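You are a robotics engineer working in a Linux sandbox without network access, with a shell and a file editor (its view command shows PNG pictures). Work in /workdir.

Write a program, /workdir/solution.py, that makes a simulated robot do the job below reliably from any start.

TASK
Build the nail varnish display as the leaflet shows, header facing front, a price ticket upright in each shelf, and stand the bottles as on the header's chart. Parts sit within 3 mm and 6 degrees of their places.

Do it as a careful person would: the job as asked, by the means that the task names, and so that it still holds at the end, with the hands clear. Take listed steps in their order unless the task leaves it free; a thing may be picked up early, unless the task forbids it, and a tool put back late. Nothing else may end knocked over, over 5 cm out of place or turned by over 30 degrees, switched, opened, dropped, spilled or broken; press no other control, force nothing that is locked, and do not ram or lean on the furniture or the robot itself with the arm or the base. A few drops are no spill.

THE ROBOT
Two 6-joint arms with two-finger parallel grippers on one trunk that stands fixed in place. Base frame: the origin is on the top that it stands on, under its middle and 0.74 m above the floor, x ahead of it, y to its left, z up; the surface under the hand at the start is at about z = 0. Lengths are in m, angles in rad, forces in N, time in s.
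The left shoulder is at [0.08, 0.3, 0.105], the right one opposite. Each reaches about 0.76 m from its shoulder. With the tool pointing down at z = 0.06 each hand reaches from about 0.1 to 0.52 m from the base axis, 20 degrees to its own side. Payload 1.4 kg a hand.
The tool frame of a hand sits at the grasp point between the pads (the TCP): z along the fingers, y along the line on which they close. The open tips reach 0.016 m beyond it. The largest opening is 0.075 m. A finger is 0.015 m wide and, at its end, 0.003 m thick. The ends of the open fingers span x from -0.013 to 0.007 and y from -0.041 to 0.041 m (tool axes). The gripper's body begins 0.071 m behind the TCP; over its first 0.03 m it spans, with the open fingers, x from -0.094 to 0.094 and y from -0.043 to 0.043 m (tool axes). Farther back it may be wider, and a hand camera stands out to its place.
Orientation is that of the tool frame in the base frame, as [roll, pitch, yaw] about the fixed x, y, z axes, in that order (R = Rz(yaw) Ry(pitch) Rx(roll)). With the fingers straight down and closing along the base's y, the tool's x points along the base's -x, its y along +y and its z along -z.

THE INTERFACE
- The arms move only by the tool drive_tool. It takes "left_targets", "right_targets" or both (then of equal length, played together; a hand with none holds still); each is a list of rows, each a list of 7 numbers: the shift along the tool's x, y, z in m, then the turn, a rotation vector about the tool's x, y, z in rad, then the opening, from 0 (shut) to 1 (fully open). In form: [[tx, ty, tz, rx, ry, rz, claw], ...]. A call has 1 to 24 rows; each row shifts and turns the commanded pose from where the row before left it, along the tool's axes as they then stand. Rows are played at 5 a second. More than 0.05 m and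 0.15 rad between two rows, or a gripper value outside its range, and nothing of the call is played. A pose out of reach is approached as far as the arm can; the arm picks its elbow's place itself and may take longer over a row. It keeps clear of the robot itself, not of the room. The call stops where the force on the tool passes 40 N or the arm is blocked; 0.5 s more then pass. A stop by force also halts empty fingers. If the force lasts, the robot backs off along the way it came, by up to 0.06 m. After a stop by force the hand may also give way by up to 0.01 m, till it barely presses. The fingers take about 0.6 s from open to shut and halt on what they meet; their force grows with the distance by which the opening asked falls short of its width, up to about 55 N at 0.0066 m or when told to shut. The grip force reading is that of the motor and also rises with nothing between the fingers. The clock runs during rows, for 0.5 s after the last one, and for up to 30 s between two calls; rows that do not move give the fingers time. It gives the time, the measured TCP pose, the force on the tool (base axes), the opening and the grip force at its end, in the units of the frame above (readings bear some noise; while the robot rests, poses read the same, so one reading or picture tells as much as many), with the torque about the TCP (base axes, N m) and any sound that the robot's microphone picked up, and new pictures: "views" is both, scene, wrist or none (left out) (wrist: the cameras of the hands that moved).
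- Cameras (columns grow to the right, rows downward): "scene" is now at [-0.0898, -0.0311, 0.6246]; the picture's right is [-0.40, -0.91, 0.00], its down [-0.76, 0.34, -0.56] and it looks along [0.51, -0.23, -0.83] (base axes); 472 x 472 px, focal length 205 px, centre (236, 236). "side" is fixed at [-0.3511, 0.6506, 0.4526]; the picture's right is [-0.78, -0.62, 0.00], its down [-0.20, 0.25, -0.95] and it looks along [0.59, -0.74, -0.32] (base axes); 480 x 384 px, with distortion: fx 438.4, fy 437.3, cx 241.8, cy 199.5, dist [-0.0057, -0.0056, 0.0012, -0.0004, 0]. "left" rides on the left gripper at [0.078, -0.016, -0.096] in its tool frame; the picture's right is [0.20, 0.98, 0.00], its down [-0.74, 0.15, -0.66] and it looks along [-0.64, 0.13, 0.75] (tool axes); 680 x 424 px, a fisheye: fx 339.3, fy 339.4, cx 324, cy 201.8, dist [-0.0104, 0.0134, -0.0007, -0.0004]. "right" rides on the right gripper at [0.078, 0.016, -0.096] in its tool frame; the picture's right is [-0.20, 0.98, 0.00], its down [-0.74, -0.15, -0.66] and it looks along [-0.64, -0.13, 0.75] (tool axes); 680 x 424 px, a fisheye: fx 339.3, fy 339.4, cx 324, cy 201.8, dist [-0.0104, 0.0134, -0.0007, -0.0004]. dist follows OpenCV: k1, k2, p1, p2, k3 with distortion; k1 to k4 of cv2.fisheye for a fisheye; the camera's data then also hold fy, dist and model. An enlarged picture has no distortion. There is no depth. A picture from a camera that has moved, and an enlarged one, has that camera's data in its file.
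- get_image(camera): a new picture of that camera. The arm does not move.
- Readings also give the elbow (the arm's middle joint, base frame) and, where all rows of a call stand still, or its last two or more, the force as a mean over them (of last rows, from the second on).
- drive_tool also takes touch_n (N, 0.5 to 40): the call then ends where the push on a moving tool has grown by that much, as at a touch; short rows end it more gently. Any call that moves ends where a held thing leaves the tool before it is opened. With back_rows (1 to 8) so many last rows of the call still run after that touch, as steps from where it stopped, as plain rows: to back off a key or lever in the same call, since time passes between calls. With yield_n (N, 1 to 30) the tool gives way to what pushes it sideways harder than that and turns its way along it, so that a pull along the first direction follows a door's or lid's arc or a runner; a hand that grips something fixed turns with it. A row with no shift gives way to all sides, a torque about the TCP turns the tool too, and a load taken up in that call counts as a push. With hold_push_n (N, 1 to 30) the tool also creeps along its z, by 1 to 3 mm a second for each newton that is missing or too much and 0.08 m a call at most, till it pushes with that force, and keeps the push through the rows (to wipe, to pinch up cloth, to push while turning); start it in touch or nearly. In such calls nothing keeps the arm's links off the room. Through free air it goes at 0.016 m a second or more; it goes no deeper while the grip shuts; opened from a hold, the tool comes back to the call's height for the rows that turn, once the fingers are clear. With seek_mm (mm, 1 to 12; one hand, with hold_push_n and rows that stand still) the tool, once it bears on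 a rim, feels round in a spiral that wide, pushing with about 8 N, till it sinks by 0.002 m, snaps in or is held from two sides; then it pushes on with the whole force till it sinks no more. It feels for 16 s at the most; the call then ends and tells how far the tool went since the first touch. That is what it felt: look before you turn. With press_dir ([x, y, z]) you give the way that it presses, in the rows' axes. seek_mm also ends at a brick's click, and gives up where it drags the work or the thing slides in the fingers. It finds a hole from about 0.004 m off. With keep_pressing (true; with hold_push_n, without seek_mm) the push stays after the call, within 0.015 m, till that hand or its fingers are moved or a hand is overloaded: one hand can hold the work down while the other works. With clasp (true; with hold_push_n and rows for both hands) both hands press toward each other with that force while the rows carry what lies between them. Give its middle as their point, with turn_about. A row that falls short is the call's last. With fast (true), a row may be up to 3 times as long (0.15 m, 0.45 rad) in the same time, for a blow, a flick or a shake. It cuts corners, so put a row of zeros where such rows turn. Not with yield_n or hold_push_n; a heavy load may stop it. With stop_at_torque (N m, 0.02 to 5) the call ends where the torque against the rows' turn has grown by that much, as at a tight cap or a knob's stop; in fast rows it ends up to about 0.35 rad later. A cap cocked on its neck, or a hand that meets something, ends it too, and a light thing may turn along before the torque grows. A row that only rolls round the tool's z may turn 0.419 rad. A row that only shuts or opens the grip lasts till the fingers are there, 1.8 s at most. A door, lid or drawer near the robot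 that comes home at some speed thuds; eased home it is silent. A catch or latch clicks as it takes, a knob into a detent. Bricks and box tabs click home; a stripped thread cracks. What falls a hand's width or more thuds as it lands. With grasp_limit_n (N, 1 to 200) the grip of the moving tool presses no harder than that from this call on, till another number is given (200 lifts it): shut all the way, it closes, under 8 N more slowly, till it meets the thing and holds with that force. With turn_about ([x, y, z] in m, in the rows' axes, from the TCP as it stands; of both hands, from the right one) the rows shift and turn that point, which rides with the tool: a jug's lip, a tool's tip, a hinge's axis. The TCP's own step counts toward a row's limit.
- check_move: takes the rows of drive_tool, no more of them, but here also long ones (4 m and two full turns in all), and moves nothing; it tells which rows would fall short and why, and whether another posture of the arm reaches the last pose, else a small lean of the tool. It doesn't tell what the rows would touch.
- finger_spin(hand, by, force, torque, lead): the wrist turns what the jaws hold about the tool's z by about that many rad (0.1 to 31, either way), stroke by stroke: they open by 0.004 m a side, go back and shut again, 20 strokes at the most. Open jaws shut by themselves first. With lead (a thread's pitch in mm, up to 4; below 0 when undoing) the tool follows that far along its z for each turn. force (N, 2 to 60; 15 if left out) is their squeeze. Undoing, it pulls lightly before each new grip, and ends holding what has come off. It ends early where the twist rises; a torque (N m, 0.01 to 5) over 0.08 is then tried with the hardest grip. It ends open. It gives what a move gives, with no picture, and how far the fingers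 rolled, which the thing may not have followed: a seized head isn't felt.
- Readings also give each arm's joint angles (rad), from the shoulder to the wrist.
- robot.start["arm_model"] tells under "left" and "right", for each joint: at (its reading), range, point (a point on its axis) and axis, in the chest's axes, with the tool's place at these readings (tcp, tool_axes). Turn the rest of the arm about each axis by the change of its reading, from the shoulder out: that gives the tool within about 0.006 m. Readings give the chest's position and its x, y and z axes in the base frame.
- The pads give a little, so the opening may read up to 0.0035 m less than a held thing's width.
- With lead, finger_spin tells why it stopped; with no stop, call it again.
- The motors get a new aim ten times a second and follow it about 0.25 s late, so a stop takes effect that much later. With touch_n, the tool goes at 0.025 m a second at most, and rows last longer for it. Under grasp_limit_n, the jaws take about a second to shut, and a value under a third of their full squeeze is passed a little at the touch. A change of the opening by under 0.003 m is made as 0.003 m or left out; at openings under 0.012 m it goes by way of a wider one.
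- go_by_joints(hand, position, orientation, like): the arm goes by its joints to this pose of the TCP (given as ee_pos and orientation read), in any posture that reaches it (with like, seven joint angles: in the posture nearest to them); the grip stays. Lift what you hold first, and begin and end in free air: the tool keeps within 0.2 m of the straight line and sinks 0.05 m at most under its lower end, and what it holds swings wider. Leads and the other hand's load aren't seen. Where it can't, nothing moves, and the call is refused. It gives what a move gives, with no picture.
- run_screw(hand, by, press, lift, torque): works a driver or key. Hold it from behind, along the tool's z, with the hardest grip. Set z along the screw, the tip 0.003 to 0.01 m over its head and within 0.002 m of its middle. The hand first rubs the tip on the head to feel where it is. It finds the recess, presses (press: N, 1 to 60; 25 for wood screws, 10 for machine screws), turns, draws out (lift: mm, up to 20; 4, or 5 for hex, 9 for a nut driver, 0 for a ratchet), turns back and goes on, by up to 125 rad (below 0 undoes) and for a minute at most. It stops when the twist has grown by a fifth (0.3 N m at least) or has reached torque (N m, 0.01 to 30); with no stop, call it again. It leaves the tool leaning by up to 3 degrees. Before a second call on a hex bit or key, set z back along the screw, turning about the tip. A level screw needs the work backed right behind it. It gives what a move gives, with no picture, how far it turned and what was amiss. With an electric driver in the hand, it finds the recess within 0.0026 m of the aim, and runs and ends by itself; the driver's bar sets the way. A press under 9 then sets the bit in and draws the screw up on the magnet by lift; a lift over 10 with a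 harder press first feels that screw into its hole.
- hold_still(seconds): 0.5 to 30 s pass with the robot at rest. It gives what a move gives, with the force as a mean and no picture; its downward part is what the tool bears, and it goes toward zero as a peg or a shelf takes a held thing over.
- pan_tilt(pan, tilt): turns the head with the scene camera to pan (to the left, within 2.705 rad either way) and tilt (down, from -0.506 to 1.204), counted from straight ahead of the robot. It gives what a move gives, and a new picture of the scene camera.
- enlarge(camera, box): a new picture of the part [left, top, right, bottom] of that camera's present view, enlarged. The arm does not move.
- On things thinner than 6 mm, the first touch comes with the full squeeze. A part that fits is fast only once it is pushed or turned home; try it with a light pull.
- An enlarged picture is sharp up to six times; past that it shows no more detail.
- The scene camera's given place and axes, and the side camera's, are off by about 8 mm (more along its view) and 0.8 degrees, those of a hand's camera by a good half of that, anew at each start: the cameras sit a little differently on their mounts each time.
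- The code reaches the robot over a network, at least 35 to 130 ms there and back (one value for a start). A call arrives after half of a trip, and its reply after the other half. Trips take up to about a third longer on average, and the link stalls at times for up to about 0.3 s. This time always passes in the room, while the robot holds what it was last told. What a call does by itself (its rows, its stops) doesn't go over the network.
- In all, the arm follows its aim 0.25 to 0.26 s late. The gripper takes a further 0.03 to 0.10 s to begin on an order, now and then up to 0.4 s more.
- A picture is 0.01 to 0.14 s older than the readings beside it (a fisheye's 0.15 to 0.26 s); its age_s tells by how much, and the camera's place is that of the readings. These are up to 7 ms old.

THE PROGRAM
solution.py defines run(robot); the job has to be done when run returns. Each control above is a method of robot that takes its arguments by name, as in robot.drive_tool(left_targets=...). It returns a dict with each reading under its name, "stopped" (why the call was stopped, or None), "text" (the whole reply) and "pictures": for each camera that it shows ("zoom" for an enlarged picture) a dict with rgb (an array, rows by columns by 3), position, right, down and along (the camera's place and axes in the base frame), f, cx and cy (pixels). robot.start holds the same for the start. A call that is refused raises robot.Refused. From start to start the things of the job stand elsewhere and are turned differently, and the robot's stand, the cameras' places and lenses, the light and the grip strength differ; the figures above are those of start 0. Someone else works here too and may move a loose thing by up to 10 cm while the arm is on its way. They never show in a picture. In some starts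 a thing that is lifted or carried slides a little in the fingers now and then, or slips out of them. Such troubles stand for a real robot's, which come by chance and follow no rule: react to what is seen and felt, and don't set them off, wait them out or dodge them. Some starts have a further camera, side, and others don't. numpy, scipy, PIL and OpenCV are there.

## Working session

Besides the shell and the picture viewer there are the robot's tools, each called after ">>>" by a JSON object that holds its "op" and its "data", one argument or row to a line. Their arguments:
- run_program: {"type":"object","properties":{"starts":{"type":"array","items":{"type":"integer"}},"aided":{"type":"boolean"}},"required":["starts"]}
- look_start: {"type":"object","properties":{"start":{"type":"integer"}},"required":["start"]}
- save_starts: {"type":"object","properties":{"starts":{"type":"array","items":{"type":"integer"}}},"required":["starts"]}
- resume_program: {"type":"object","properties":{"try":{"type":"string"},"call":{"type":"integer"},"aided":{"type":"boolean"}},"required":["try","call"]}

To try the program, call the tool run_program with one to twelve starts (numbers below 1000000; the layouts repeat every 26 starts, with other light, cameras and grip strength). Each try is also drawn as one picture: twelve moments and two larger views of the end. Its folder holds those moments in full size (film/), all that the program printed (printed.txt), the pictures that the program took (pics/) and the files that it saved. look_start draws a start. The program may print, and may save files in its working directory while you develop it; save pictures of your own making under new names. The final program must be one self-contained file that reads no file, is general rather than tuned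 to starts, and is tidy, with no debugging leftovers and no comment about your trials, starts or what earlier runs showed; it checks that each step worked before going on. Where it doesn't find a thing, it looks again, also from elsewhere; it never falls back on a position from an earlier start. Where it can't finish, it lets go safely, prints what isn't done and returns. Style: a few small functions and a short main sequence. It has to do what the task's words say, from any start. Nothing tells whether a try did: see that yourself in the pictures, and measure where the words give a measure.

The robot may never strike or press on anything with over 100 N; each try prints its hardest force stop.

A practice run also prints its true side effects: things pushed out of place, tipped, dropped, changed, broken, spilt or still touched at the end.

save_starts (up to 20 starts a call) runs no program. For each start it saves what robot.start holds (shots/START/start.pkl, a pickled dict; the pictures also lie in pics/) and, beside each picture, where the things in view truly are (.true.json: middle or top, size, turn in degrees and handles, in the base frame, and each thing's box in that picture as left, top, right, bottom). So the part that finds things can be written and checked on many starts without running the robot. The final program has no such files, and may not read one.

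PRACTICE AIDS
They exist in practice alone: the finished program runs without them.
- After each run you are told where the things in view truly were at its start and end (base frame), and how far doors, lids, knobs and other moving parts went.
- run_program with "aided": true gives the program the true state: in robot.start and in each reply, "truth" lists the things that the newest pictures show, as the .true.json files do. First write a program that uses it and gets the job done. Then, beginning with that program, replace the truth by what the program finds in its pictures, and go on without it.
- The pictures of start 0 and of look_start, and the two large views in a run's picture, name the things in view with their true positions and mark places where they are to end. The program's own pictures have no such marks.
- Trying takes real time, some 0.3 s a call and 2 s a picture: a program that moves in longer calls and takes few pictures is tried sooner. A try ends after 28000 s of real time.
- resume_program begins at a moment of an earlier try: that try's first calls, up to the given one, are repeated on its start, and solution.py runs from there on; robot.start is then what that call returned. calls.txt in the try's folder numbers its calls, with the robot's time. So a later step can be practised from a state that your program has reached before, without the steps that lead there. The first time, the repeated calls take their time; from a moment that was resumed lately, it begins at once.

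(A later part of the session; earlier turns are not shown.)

View /workdir/pics/a.png

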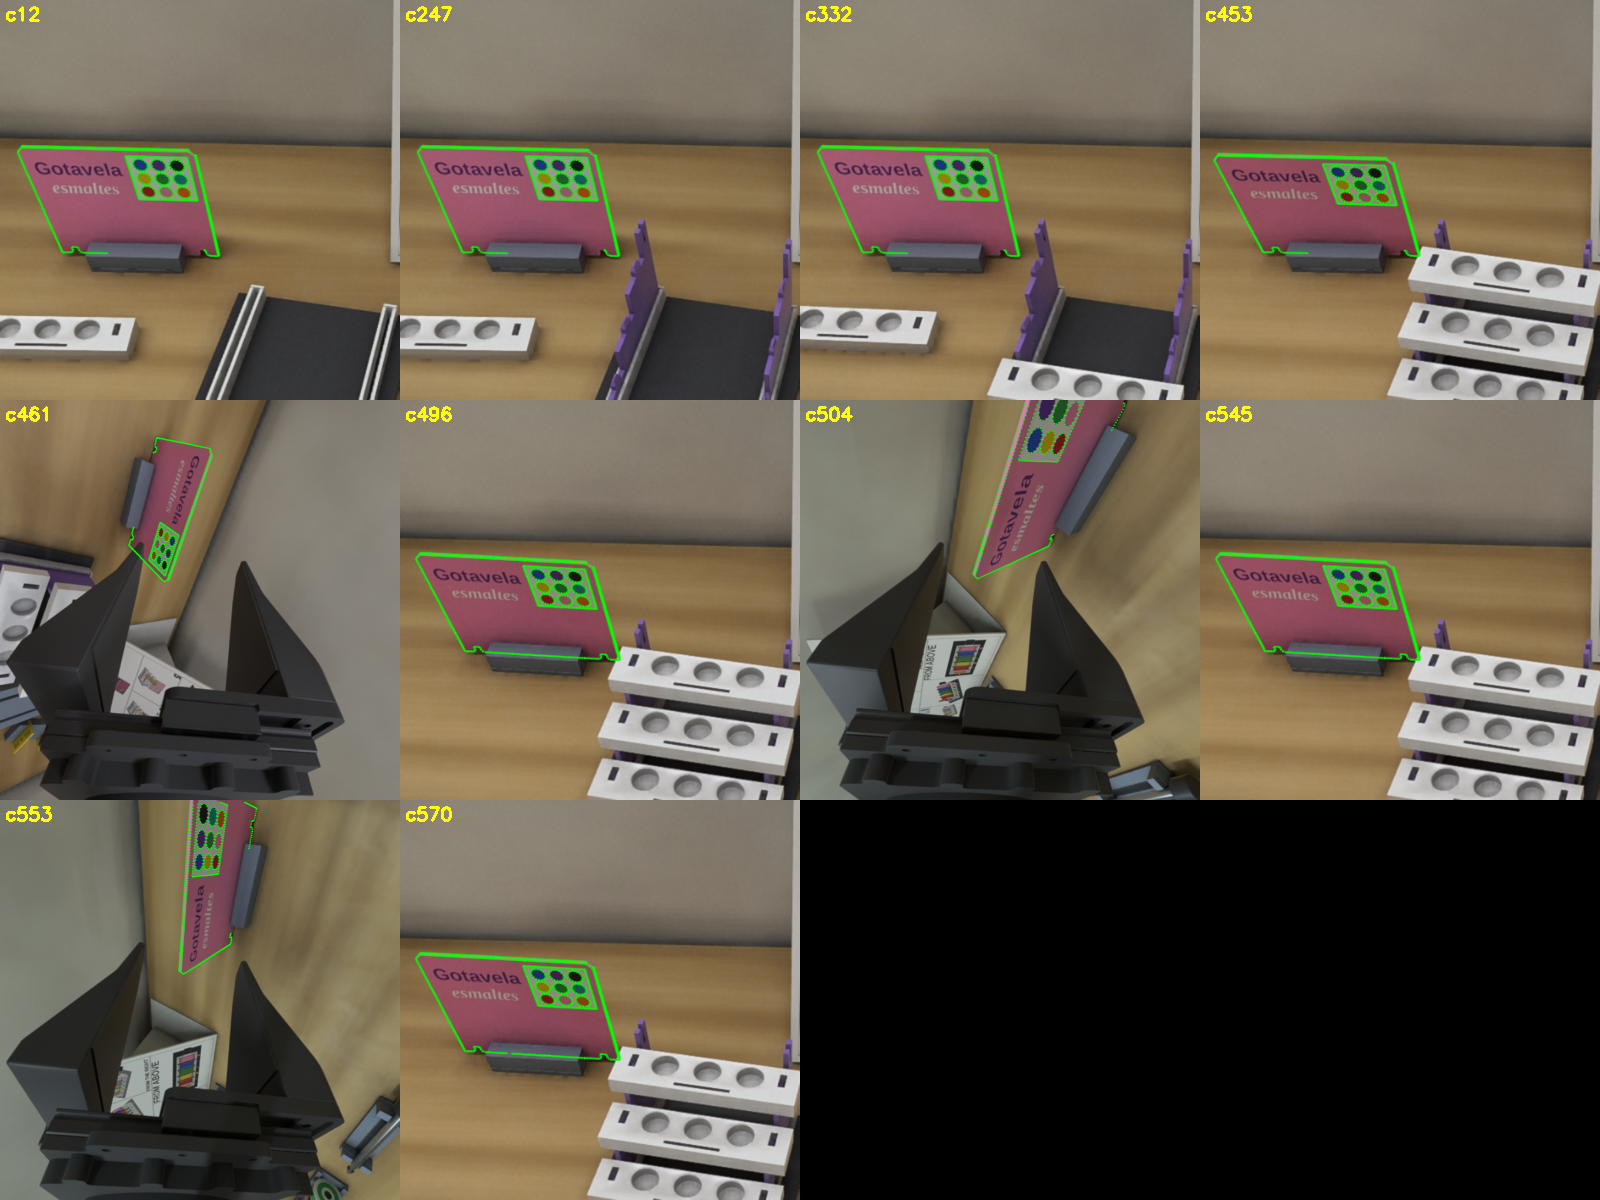

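```bash
cd /workdir && ls && wc -l src/* && cat ed.py
```

```text
__pycache__
ana1.py
ana2.py
ana3.py
ana4.py
bench.py
bench2.py
bench3.py
build.py
cols.pkl
core.py
core_before.py
core_old.py
d1.txt
d2.txt
dbg.py
dev.py
dry.py
e1.py
ed.py
endv.py
exp1.py
exp2.py
exp3.py
exp4.py
feas.py
feas2.py
final_v1.py
fit1.py
fit2.py
fit3.py
joints.txt
lay.py
lib.py
m2.py
mkreal.py
mont.py
mos.py
o1.txt
o2.txt
off.py
off2.py
pics
plot.py
pv.py
real
rect.py
resume.txt
runs
shots
solution.py
src
src_049
start0
sumr.py
surveys
sweepres.pkl
t1.py
t10.py
t11.py
t12.py
t13.py
t14.py
t15.py
t16.py
t17.py
t18.py
t19.py
t2.py
t20.py
t21.py
t22.py
t23.py
t24.py
t25.py
t26.py
t27.py
t28.py
t3.py
t30.py
t31.py
t32.py
t33.py
t34.py
t35.py
t36.py
t37.py
t38.py
t39.py
t4.py
t40.py
t41.py
t42.py
t43.py
t44.py
t45.py
t46.py
t47.py
t48.py
t49.py
t5.py
t50.py
t51.py
t52.py
t53.py
t54.py
t55.py
t56.py
t57.py
t58.py
t59.py
t6.py
t60.py
t61.py
t62.py
t63.py
t64.py
t65.py
t66.py
t67.py
t68.py
t7.py
t70.py
t71.py
t8.py
t9.py
tidy1.py
tints.pkl
trk.py
   159 src/1_geometry.py
   147 src/2_parts.py
   240 src/3_vision.py
   241 src/4_arm.py
   436 src/5_world.py
   387 src/6_planner.py
   214 src/7_skills.py
   182 src/8_job.py
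  2006 total
def sub(f,a,b):
    s=open(f).read();assert s.count(a)==1,(f,a,s.count(a));open(f,'w').write(s.replace(a,b))
def span(f,a,b,new):
    s=open(f).read();i=s.index(a);j=s.index(b,i+1) if b else len(s);open(f,'w').write(s[:i]+new+s[j:])
import glob
G,PA,V,A,W,P,K,J=sorted(glob.glob('/workdir/src/*.py'))
```

```bash
cd /workdir && cat src/7_skills.py src/8_job.py
```

```text
# ---------------------------------------------------------------- handling

HOSTS = {'shelf': 'side', 'header': 'side', 'ticket': 'shelf', 'bottle': 'shelf'}
GROPES = np.outer([0, 1, -1, 2, -2, 0], [4 * MM, 2.2 * MM])  # where the header is tried, along and across its slots
PRESSED = -3 * MM  # the level to which a part is pushed into its seat
WIGGLE = np.array([np.sqrt(np.sin(t)) * np.array([np.cos(4 * t), np.sin(4 * t), 0, 0, 0, np.sin(3 * t)])
                   for t in np.linspace(0, 3.14, 20)]) * np.repeat([5 * MM, DEG], 3)


def grab(world, move):
    """Looks at the thing from just before the grasp, and closes the fingers on it; gives the tool's pose there."""
    arm, thing = move.arm, move.thing
    arm.grip(move.opening)
    travel(world, arm, approach(arm, thing.kind, move.start @ move.first_turn @ move.grasp))
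    neighbours = [other for other in world.movable(thing) if distance(other.pose, thing.pose) < .1]
    thing.vagueness = np.inf
    thing.sure = world.look(arm, [thing] + neighbours)[1][thing].quality > GOOD_FIT
    if thing.kind == 'ticket':  # the fingers will undo its lean
        thing.pose = thing.pose @ frame(Z * 13 * MM, -X * offset(move.start, thing.pose)[3]) @ frame(-Z * 13 * MM)
    goal, change = thing.pose @ move.first_turn @ move.grasp, offset(move.start, thing.pose)
    moved = np.linalg.norm(change[:3]) > 10 * MM or np.linalg.norm(change[3:]) > 5 * DEG
    if not thing.sure or moved or arm.leeway(arm.solve(goal)) < 0:
        raise Trouble(f'the {thing.kind} is not where it was')
    arm.settle(arm.tool_at(approach(arm, thing.kind, backed(goal, -4 * MM))), 2.5 * MM)
    free_bias = arm.bias
    arm.settle(goal, 3.5 * MM)
    if distance(arm.tool, goal) < 5 * MM:
        arm.grip(0, 8 if thing.kind == 'ticket' and move.width > 10 * MM else 200)
    if not arm.holds(move.width) or arm.gap > move.width + 3 * MM:
        arm.bias, thing.sure = free_bias, False
        release(arm, move)
        raise Trouble(f'the fingers missed the {thing.kind}')
    return goal


def pick(world, move):
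    """Takes a thing and lifts it clear of its holder."""
    arm, thing, goal = move.arm, move.thing, grab(world, move)
    world.holders, thing.racked, thing.seat = np.vstack([world.holders, thing.holder]), False, None
    arm.load, arm.hold, arm.pinch = thing, inv(move.grasp), (move.width, move.opening)
    arm.glide(arm.line(4 * MM, arm.tool_at(lifted(arm, thing.kind, thing.pose, goal))))
    sight(world, move)


def drag(world, move):
    """The base is too heavy to hang from one rail, so that rail is eased up and the base is drawn over the table."""
    arm, base = move.arm, world.base
    grab(world, move)
    tools = slide(base.pose, move.target) @ move.grasp
    try:
        arm.glide(arm.line(6 * MM, *raised(tools, 20 * MM), raised(tools[-1], 5 * MM)), 0)
    finally:
        world.shift_display(arm.tool @ inv(move.grasp))
        arm.glide([arm.solve(base.pose @ move.grasp)] * 3, 0)
        release(arm, move)
    base.sure, world.site = False, None
    world.look(arm, [])


def follow(world, move, hosts=()):
    """Checks on the load, and looks at the hosts as well; gives the fits."""
    arm, thing = move.arm, move.thing
    fits = world.look(arm, hosts)[1]
    if thing.kind == 'header':  # the hand's camera sees it edge-on
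        from_afar = world.glance(arm, hosts)[1]
        fits = from_afar if thing in from_afar and from_afar[thing].quality > GOOD_FIT else fits
    if fits[thing].quality < GOOD_FIT and not arm.holds(move.width):
        arm.load = None
        world.remove(thing)
        raise Trouble(f'the {thing.kind} has left the fingers')
    return fits


def sight(world, move):
    """Looks at the load and at the parts that form its seat; gives where the load has to go."""
    kind, number = move.thing.kind, move.seat
    if number is None:
        follow(world, move)
        return move.target
    hosts = [host for host in world.of(HOSTS.get(kind)) if host.seat is not None
             and (host.kind == 'side' or abs(SEATS['shelf'][host.seat][1, 3] - SEATS[kind][number][1, 3]) < 20 * MM)]
    fits, seat = follow(world, move, hosts), world.seat(kind, number)
    if fits[world.base].quality < LOST_FIT and fits[world.base].seen > .2:
        world.base.sure = False
        raise Trouble('the display is not where it was')
    shifts = [offset(seat, host.pose @ inv(SEATS[host.kind][host.seat]) @ SEATS[kind][number])
              for host in hosts if fits[host].quality > GOOD_FIT and fits[host].seen > .15]
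    return seat @ twist(np.mean(shifts or [np.zeros(6)], 0) * [1, 1, 1, 0, 0, 1])


def slanted(way):
    """A ticket goes in with the corner on one side ahead; it drops level when it is let go."""
    return frame(X * way * 21.6 * MM, Y * way * 8 * DEG) @ frame(-X * way * 22.6 * MM)


def lower(world, move, way, swing, scatter):
    """Feels the load down into its seat; gives how high it stays. If it is held up it is wiggled, or aimed anew."""
    def tool(level, wiggle=0):
        snug = X * way * 4 * MM * (top < rim)  # once its corner is in, a ticket is drawn against that end of the slot
        return target @ frame(Z * level + snug) @ twist(aside + wiggle) @ turn @ inv(arm.hold)

    def miss():
        return offset(target, arm.tool @ arm.hold @ inv(turn))

    arm, rim, target = move.arm, GRASPS[move.thing.kind].rim, sight(world, move)
    top, lifting, aside, misses = rim + 4 * MM, True, np.zeros(6), np.zeros(2, int)
    while top > PRESSED and misses.max() < 5:
        turn = frame([*GROPES[misses, [0, 1]] * (move.thing.kind == 'header'), 0]) @ slanted(way) @ move.last_turn
        goal = max(min(top, rim) - 8 * MM, PRESSED)
        first = [top] if lifting else [min(top + MM, 5 * MM - miss()[2])] * abs(way)
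        arm.glide(arm.line(2 * MM, *map(tool, first + [goal] * 3), swing=swing * int(top > rim)))
        landing, enough = miss(), max(goal, -MM) + 3.2 * MM
        if landing[2] > enough:
            target = sight(world, move)
            if not way or landing[2] < rim - 4 * MM:
                arm.glide(arm.solve(tool(landing[2], WIGGLE)) - 6 * MM * arm.give())
        top, lifting = goal, bool(min(landing[2], miss()[2]) > enough)
        if lifting:
            on_rim = int(landing[2] > rim - 8 * MM)
            top = max(landing[2], rim * on_rim) + 5 * MM
            misses[on_rim] += 1
            aside[:2] = np.clip(aside[:2] - landing[:2] / 2 + RANDOM.normal(0, scatter, 2), -3 * MM, 3 * MM)
    return miss()[2]


def astray(thing, target):
    """How far, at the most, the foot of a thing is from where it would be at the target."""
    balls = SHAPES[thing.kind].balls
    foot = balls[balls[:, 2] < balls[:, 2].min() + MM, :3]
    return np.linalg.norm(apply(thing.pose, foot) - apply(target, foot), axis=1).max()


def place(world, move):
    """Brings the load to its target and lets go once it is seen to be in."""
    arm, thing, grasps = move.arm, move.thing, GRASPS[move.thing.kind]

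    def tool(level, way):
        return target @ frame(Z * level - Y * grasps.shy) @ slanted(way) @ move.last_turn @ inv(arm.hold)

    def ease(way):
        joints = arm.solve(np.array([tool(0, way), tool(grasps.hover, way)]))
        return min(arm.leeway(joints).min() / 5, clearance(world, arm, joints, arm.gap, world.boxes(thing)).min())

    def room_to_swing(side):
        return clearance(world, arm, arm.aimed + side * SWING[0], arm.gap, world.boxes(thing), True)

    target, fitted = move.target, move.seat is not None or len(SHAPES[thing.kind].holder)
    way = max((-1, 1), key=ease) if thing.kind == 'ticket' else 0
    travel(world, arm, arm.solve(tool(grasps.hover, way)))
    swing = max((-1, 1), key=room_to_swing)
    for scatter in np.array([.35, .7, 1, 1.2]) * MM:
        target = sight(world, move)
        if arm.leeway(arm.solve(tool(grasps.hover, way))) < -.5 * DEG:
            raise Trouble(f'the {thing.kind} has slid too far in the fingers')
        arm.settle(tool(grasps.hover, way), (1.5 if fitted else 3) * MM, swing)
        if lower(world, move, way, swing, scatter) < (4 if fitted else 8) * MM:
            target = sight(world, move)
            if astray(thing, target @ slanted(way) @ move.last_turn) < (5 if way else 7) * MM or not fitted:
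                break
        arm.glide(arm.line(3 * MM, raised(arm.tool, 8 * MM), tool(grasps.hover, way)))
    else:
        raise Trouble(f'the {thing.kind} does not go in')
    arm.glide([arm.joints] * 2, 0)
    release(arm, move)
    thing.seat, thing.vagueness, thing.pose = move.seat, np.inf, thing.pose if move.seat is None else target
    fit = world.look(arm, [thing])[1][thing]
    thing.sure = fit.quality > LOST_FIT or fit.seen < .15


def release(arm, move):
    arm.load = None
    arm.grip(move.opening)
    arm.glide(arm.line(5 * MM, arm.tool_at(approach(arm, move.thing.kind, arm.tool))))


def let_go(arm):
    """Lowers a load that cannot be placed until it rests on something, and opens the fingers."""
    if arm.load:
        with suppress(Trouble):
            arm.play(arm.line(8 * MM, raised(arm.tool, -arm.load.pose[2, 3] - 20 * MM)), touch_n=12)
        arm.load = None
        arm.grip(arm.pinch[1])


def next_try(world, move, home, tries):
    """For the load as it now lies in the fingers: a move to its target, or else back home, or else to a free spot."""
    movable = move.thing in world.movable()
    for target, seat in [(move.target, move.seat)] * (tries < 2) + [(home, None)] * (tries < 4 or not movable):
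        retry = best_move(world, [move.thing], target if seat is None else world.seat(move.thing.kind, seat))
        retry.seat = seat
        if retry.cost < CLEARING:
            return retry
    return relay(world, move.thing) if movable else retry


def carry(world, move):
    """Makes a move, and sees to it that the hand ends empty."""
    arm, home, seat = move.arm, move.thing.levelled, move.seat
    for tries in range(7):
        try:
            if arm.load is None:
                pick(world, move)
            above = raised(move.target, GRASPS[move.thing.kind].hover) @ move.last_turn @ inv(arm.hold)
            if tries or arm.leeway(arm.solve(above)) < DEG:
                move = next_try(world, move, home, tries)
            place(world, move)
            break
        except Trouble:
            if arm.load is None:
                raise
            follow(world, move)
    if arm.load or move.seat != seat:
        raise Trouble(f'the {move.thing.kind} has not reached its place')

# ---------------------------------------------------------------- the job

def fold(arm):
    """Lifts an arm from where it starts and folds it away."""
    start = arm.aimed
    lifted = start + np.array([0, -15, 10, 5, 0, 0]) * DEG
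    corners = [start, lifted, np.r_[start[0], PARKED[1:]], PARKED]
    arm.glide(np.vstack([between(a, b, 22 * MM)[1:] for a, b in zip(corners, corners[1:])]), 0)


def calibrate(world, arm):
    """Has an arm look at the base from many sides. An arm that gets too few good views is not used."""
    visited, good = [PARKED], 0
    for reach in (.33, .33, .3, .25, .25, .3, .22, .22, .3, .36, .4, .44, .48, .5):
        joints, scores = viewpoints(world, arm, apply(world.base.pose, grid((-.06, .06), (-.06, .06), [.03])), reach)
        if len(joints) and good < 8:
            visited.append(joints[np.argmax(scores + .5 * np.linalg.norm(joints[:, None] - visited, axis=-1).min(1))])
            with suppress(Trouble):
                travel(world, arm, visited[-1])
                if world.base_has_gone():
                    park(world)
                    world.survey()
                else:
                    good += world.look(arm)[1][world.base].quality > GOOD_FIT
            arm.calibrated = good > 3


def inspect(world, points, subject=None):
    """Looks at the points from the best place that a hand can get to, if there is any."""
    views = [(score - .6 * reach, arm, joints) for arm in world.ready_arms for reach in (.22, .3, .42)
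             for joints, score in zip(*viewpoints(world, arm, points, reach, subject))]
    for _, arm, joints in sorted(views, key=lambda view: -view[0])[:45:15]:
        with suppress(Trouble):
            travel(world, arm, joints)
            return world.look(arm)[0]


def search(world, unsearched):
    """Looks at the likeliest of the places that the scene camera left open; gives those that remain."""
    fellows = boxes_of_all(thing for thing in world.things if thing.kind in world.missing() and thing.seat is None)
    promise = 1 / (.03 + box_distance(unsearched, fellows if len(fellows) else world.boxes()))
    near = np.linalg.norm(unsearched[:, None] - unsearched, axis=-1) < .07
    patch = near[np.argmax(np.sqrt(near.sum(1)) * promise)]
    view = inspect(world, unsearched[patch] + Z * .01)
    seen = patch & view.sees(unsearched + Z * .01, world.boxes()) if view else patch
    return unsearched[~(seen if seen.sum() > 3 else patch)]


def confirm(world, thing):
    """Looks at a doubtful find, or at the header's chart. What three looks do not confirm is forgotten."""
    if thing.sure and thing.kind == 'header':
        inspect(world, apply(thing.pose, CHART - Y * 2 * MM))
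    else:
        inspect(world, apply(thing.pose, SHAPES[thing.kind].balls[:, :3]), thing)
    thing.inspections = 0 if thing.sure else thing.inspections + 1
    if thing.inspections > 2 and thing is not world.base:
        world.remove(thing)


def take_stock(world):
    """Looks round until every part is known, and has been seen from two sides."""
    unsearched = []
    for _ in range(25):
        if world.doubtful():
            confirm(world, world.doubtful()[0])
        elif world.missing():
            unsearched = search(world, unsearched if len(unsearched) else world.room.hiding_places(world.boxes()))
    world.align_scene()
    world.map_room()


def park(world):
    for arm in world.arms:
        if abs(arm.aimed - PARKED).max() > 3 * DEG:
            travel(world, arm, PARKED)


def refresh(world):
    """Looks the table over anew if anything has gone from where it was."""
    if world.missing() or not all(thing.sure for thing in world.things if thing.seat is None):
        park(world)
        world.survey()
        world.base.sure = True
    if world.missing() or world.doubtful():
        take_stock(world)
    if world.missing() or world.doubtful():
        world.setbacks += 2
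        raise Trouble('not found: ' + ', '.join(world.missing() + [thing.kind for thing in world.doubtful()]))


def persist(world, step, *details):
    """Repeats a step until it tells that there is nothing left to do, and bears a few setbacks."""
    world.setbacks = 0
    for _ in range(20):
        try:
            refresh(world)
            if step(world, *details):
                return
        except Trouble:
            world.setbacks += 1
            if world.setbacks > 8 or any(arm.load for arm in world.arms):
                raise
    raise Trouble('no headway')


def set_up_base(world):
    """Draws the base to where the arms can build on it, and makes room round it."""
    if world.site is None:
        world.site = choose_site(world)
    if distance(world.base.pose, world.site) > 5 * MM or abs(offset(world.base.pose, world.site)[5]) > 3 * DEG:
        move = next_move(world, [world.base], world.site)
        return (drag if move.thing is world.base else carry)(world, move)
    for thing in hemmed_in(world):
        return carry(world, unblocked(world, relay(world, thing)))
    return True


def fill_seat(world, kind, number):
    thing = world.seated(kind, number)
    if thing and astray(thing, world.seat(kind, number)) < 6 * MM:
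        return True
    if thing:
        thing.seat = None
    if (kind, number) == STEPS[0] and distance(world.site, world.base.pose) > 20 * MM:  # the bare base has been shifted
        world.site = None
        return persist(world, set_up_base)
    world.site = world.base.pose
    things = [thing] if thing else [world.bottle_seats()[number]] if kind == 'bottle' else world.loose(kind)
    carry(world, next_move(world, things, world.seat(kind, number), number))
    if kind == 'ticket' and (ticket := world.seated(kind, number)):  # only its face shows whether it is level
        inspect(world, apply(ticket.pose, SHAPES[kind].balls[:, :3]), ticket)


def get_ready(world):
    """Folds the arms away, surveys the table, calibrates the arms on the base, and finds the other parts."""
    for arm in world.arms:
        fold(arm)
    world.survey()
    for pan in (-.2, -.6, .2):
        if not world.of('base'):
            world.robot.pan_tilt(pan=pan, tilt=1.)
            world.survey()
    if not world.of('base'):
        raise Trouble('not found: base')
    for arm in world.arms[::-1]:
        calibrate(world, arm)
        world.map_room()
    take_stock(world)


def review(world):
    """Looks the display over with the hands clear. A part that is plainly not in its seat does not count as done."""
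    park(world)
    view = world.close_up(world.things)[0]
    for thing, fit in world.observe(view, [thing for thing in world.things if thing.seat is not None]).items():
        if fit.plain and fit.quality < LOST_FIT:
            world.remove(thing)


def withdraw(world):
    """Empties the hands and folds the arms away, as far as that can be done safely."""
    for arm in world.arms:
        with suppress(Trouble, world.robot.Refused):
            let_go(arm)
    with suppress(Trouble, world.robot.Refused):
        if world.room:
            park(world)


def run(robot):
    world = World(robot)
    try:
        get_ready(world)
        persist(world, set_up_base)
        for kind, number in STEPS:
            persist(world, fill_seat, kind, number)
        review(world)
    except Exception as trouble:
        print('Stopped:', trouble)
    withdraw(world)
    if world.empty_seats():
        print('Not done:', ', '.join(f'{kind} {number + 1}' for kind, number in world.empty_seats()))
```

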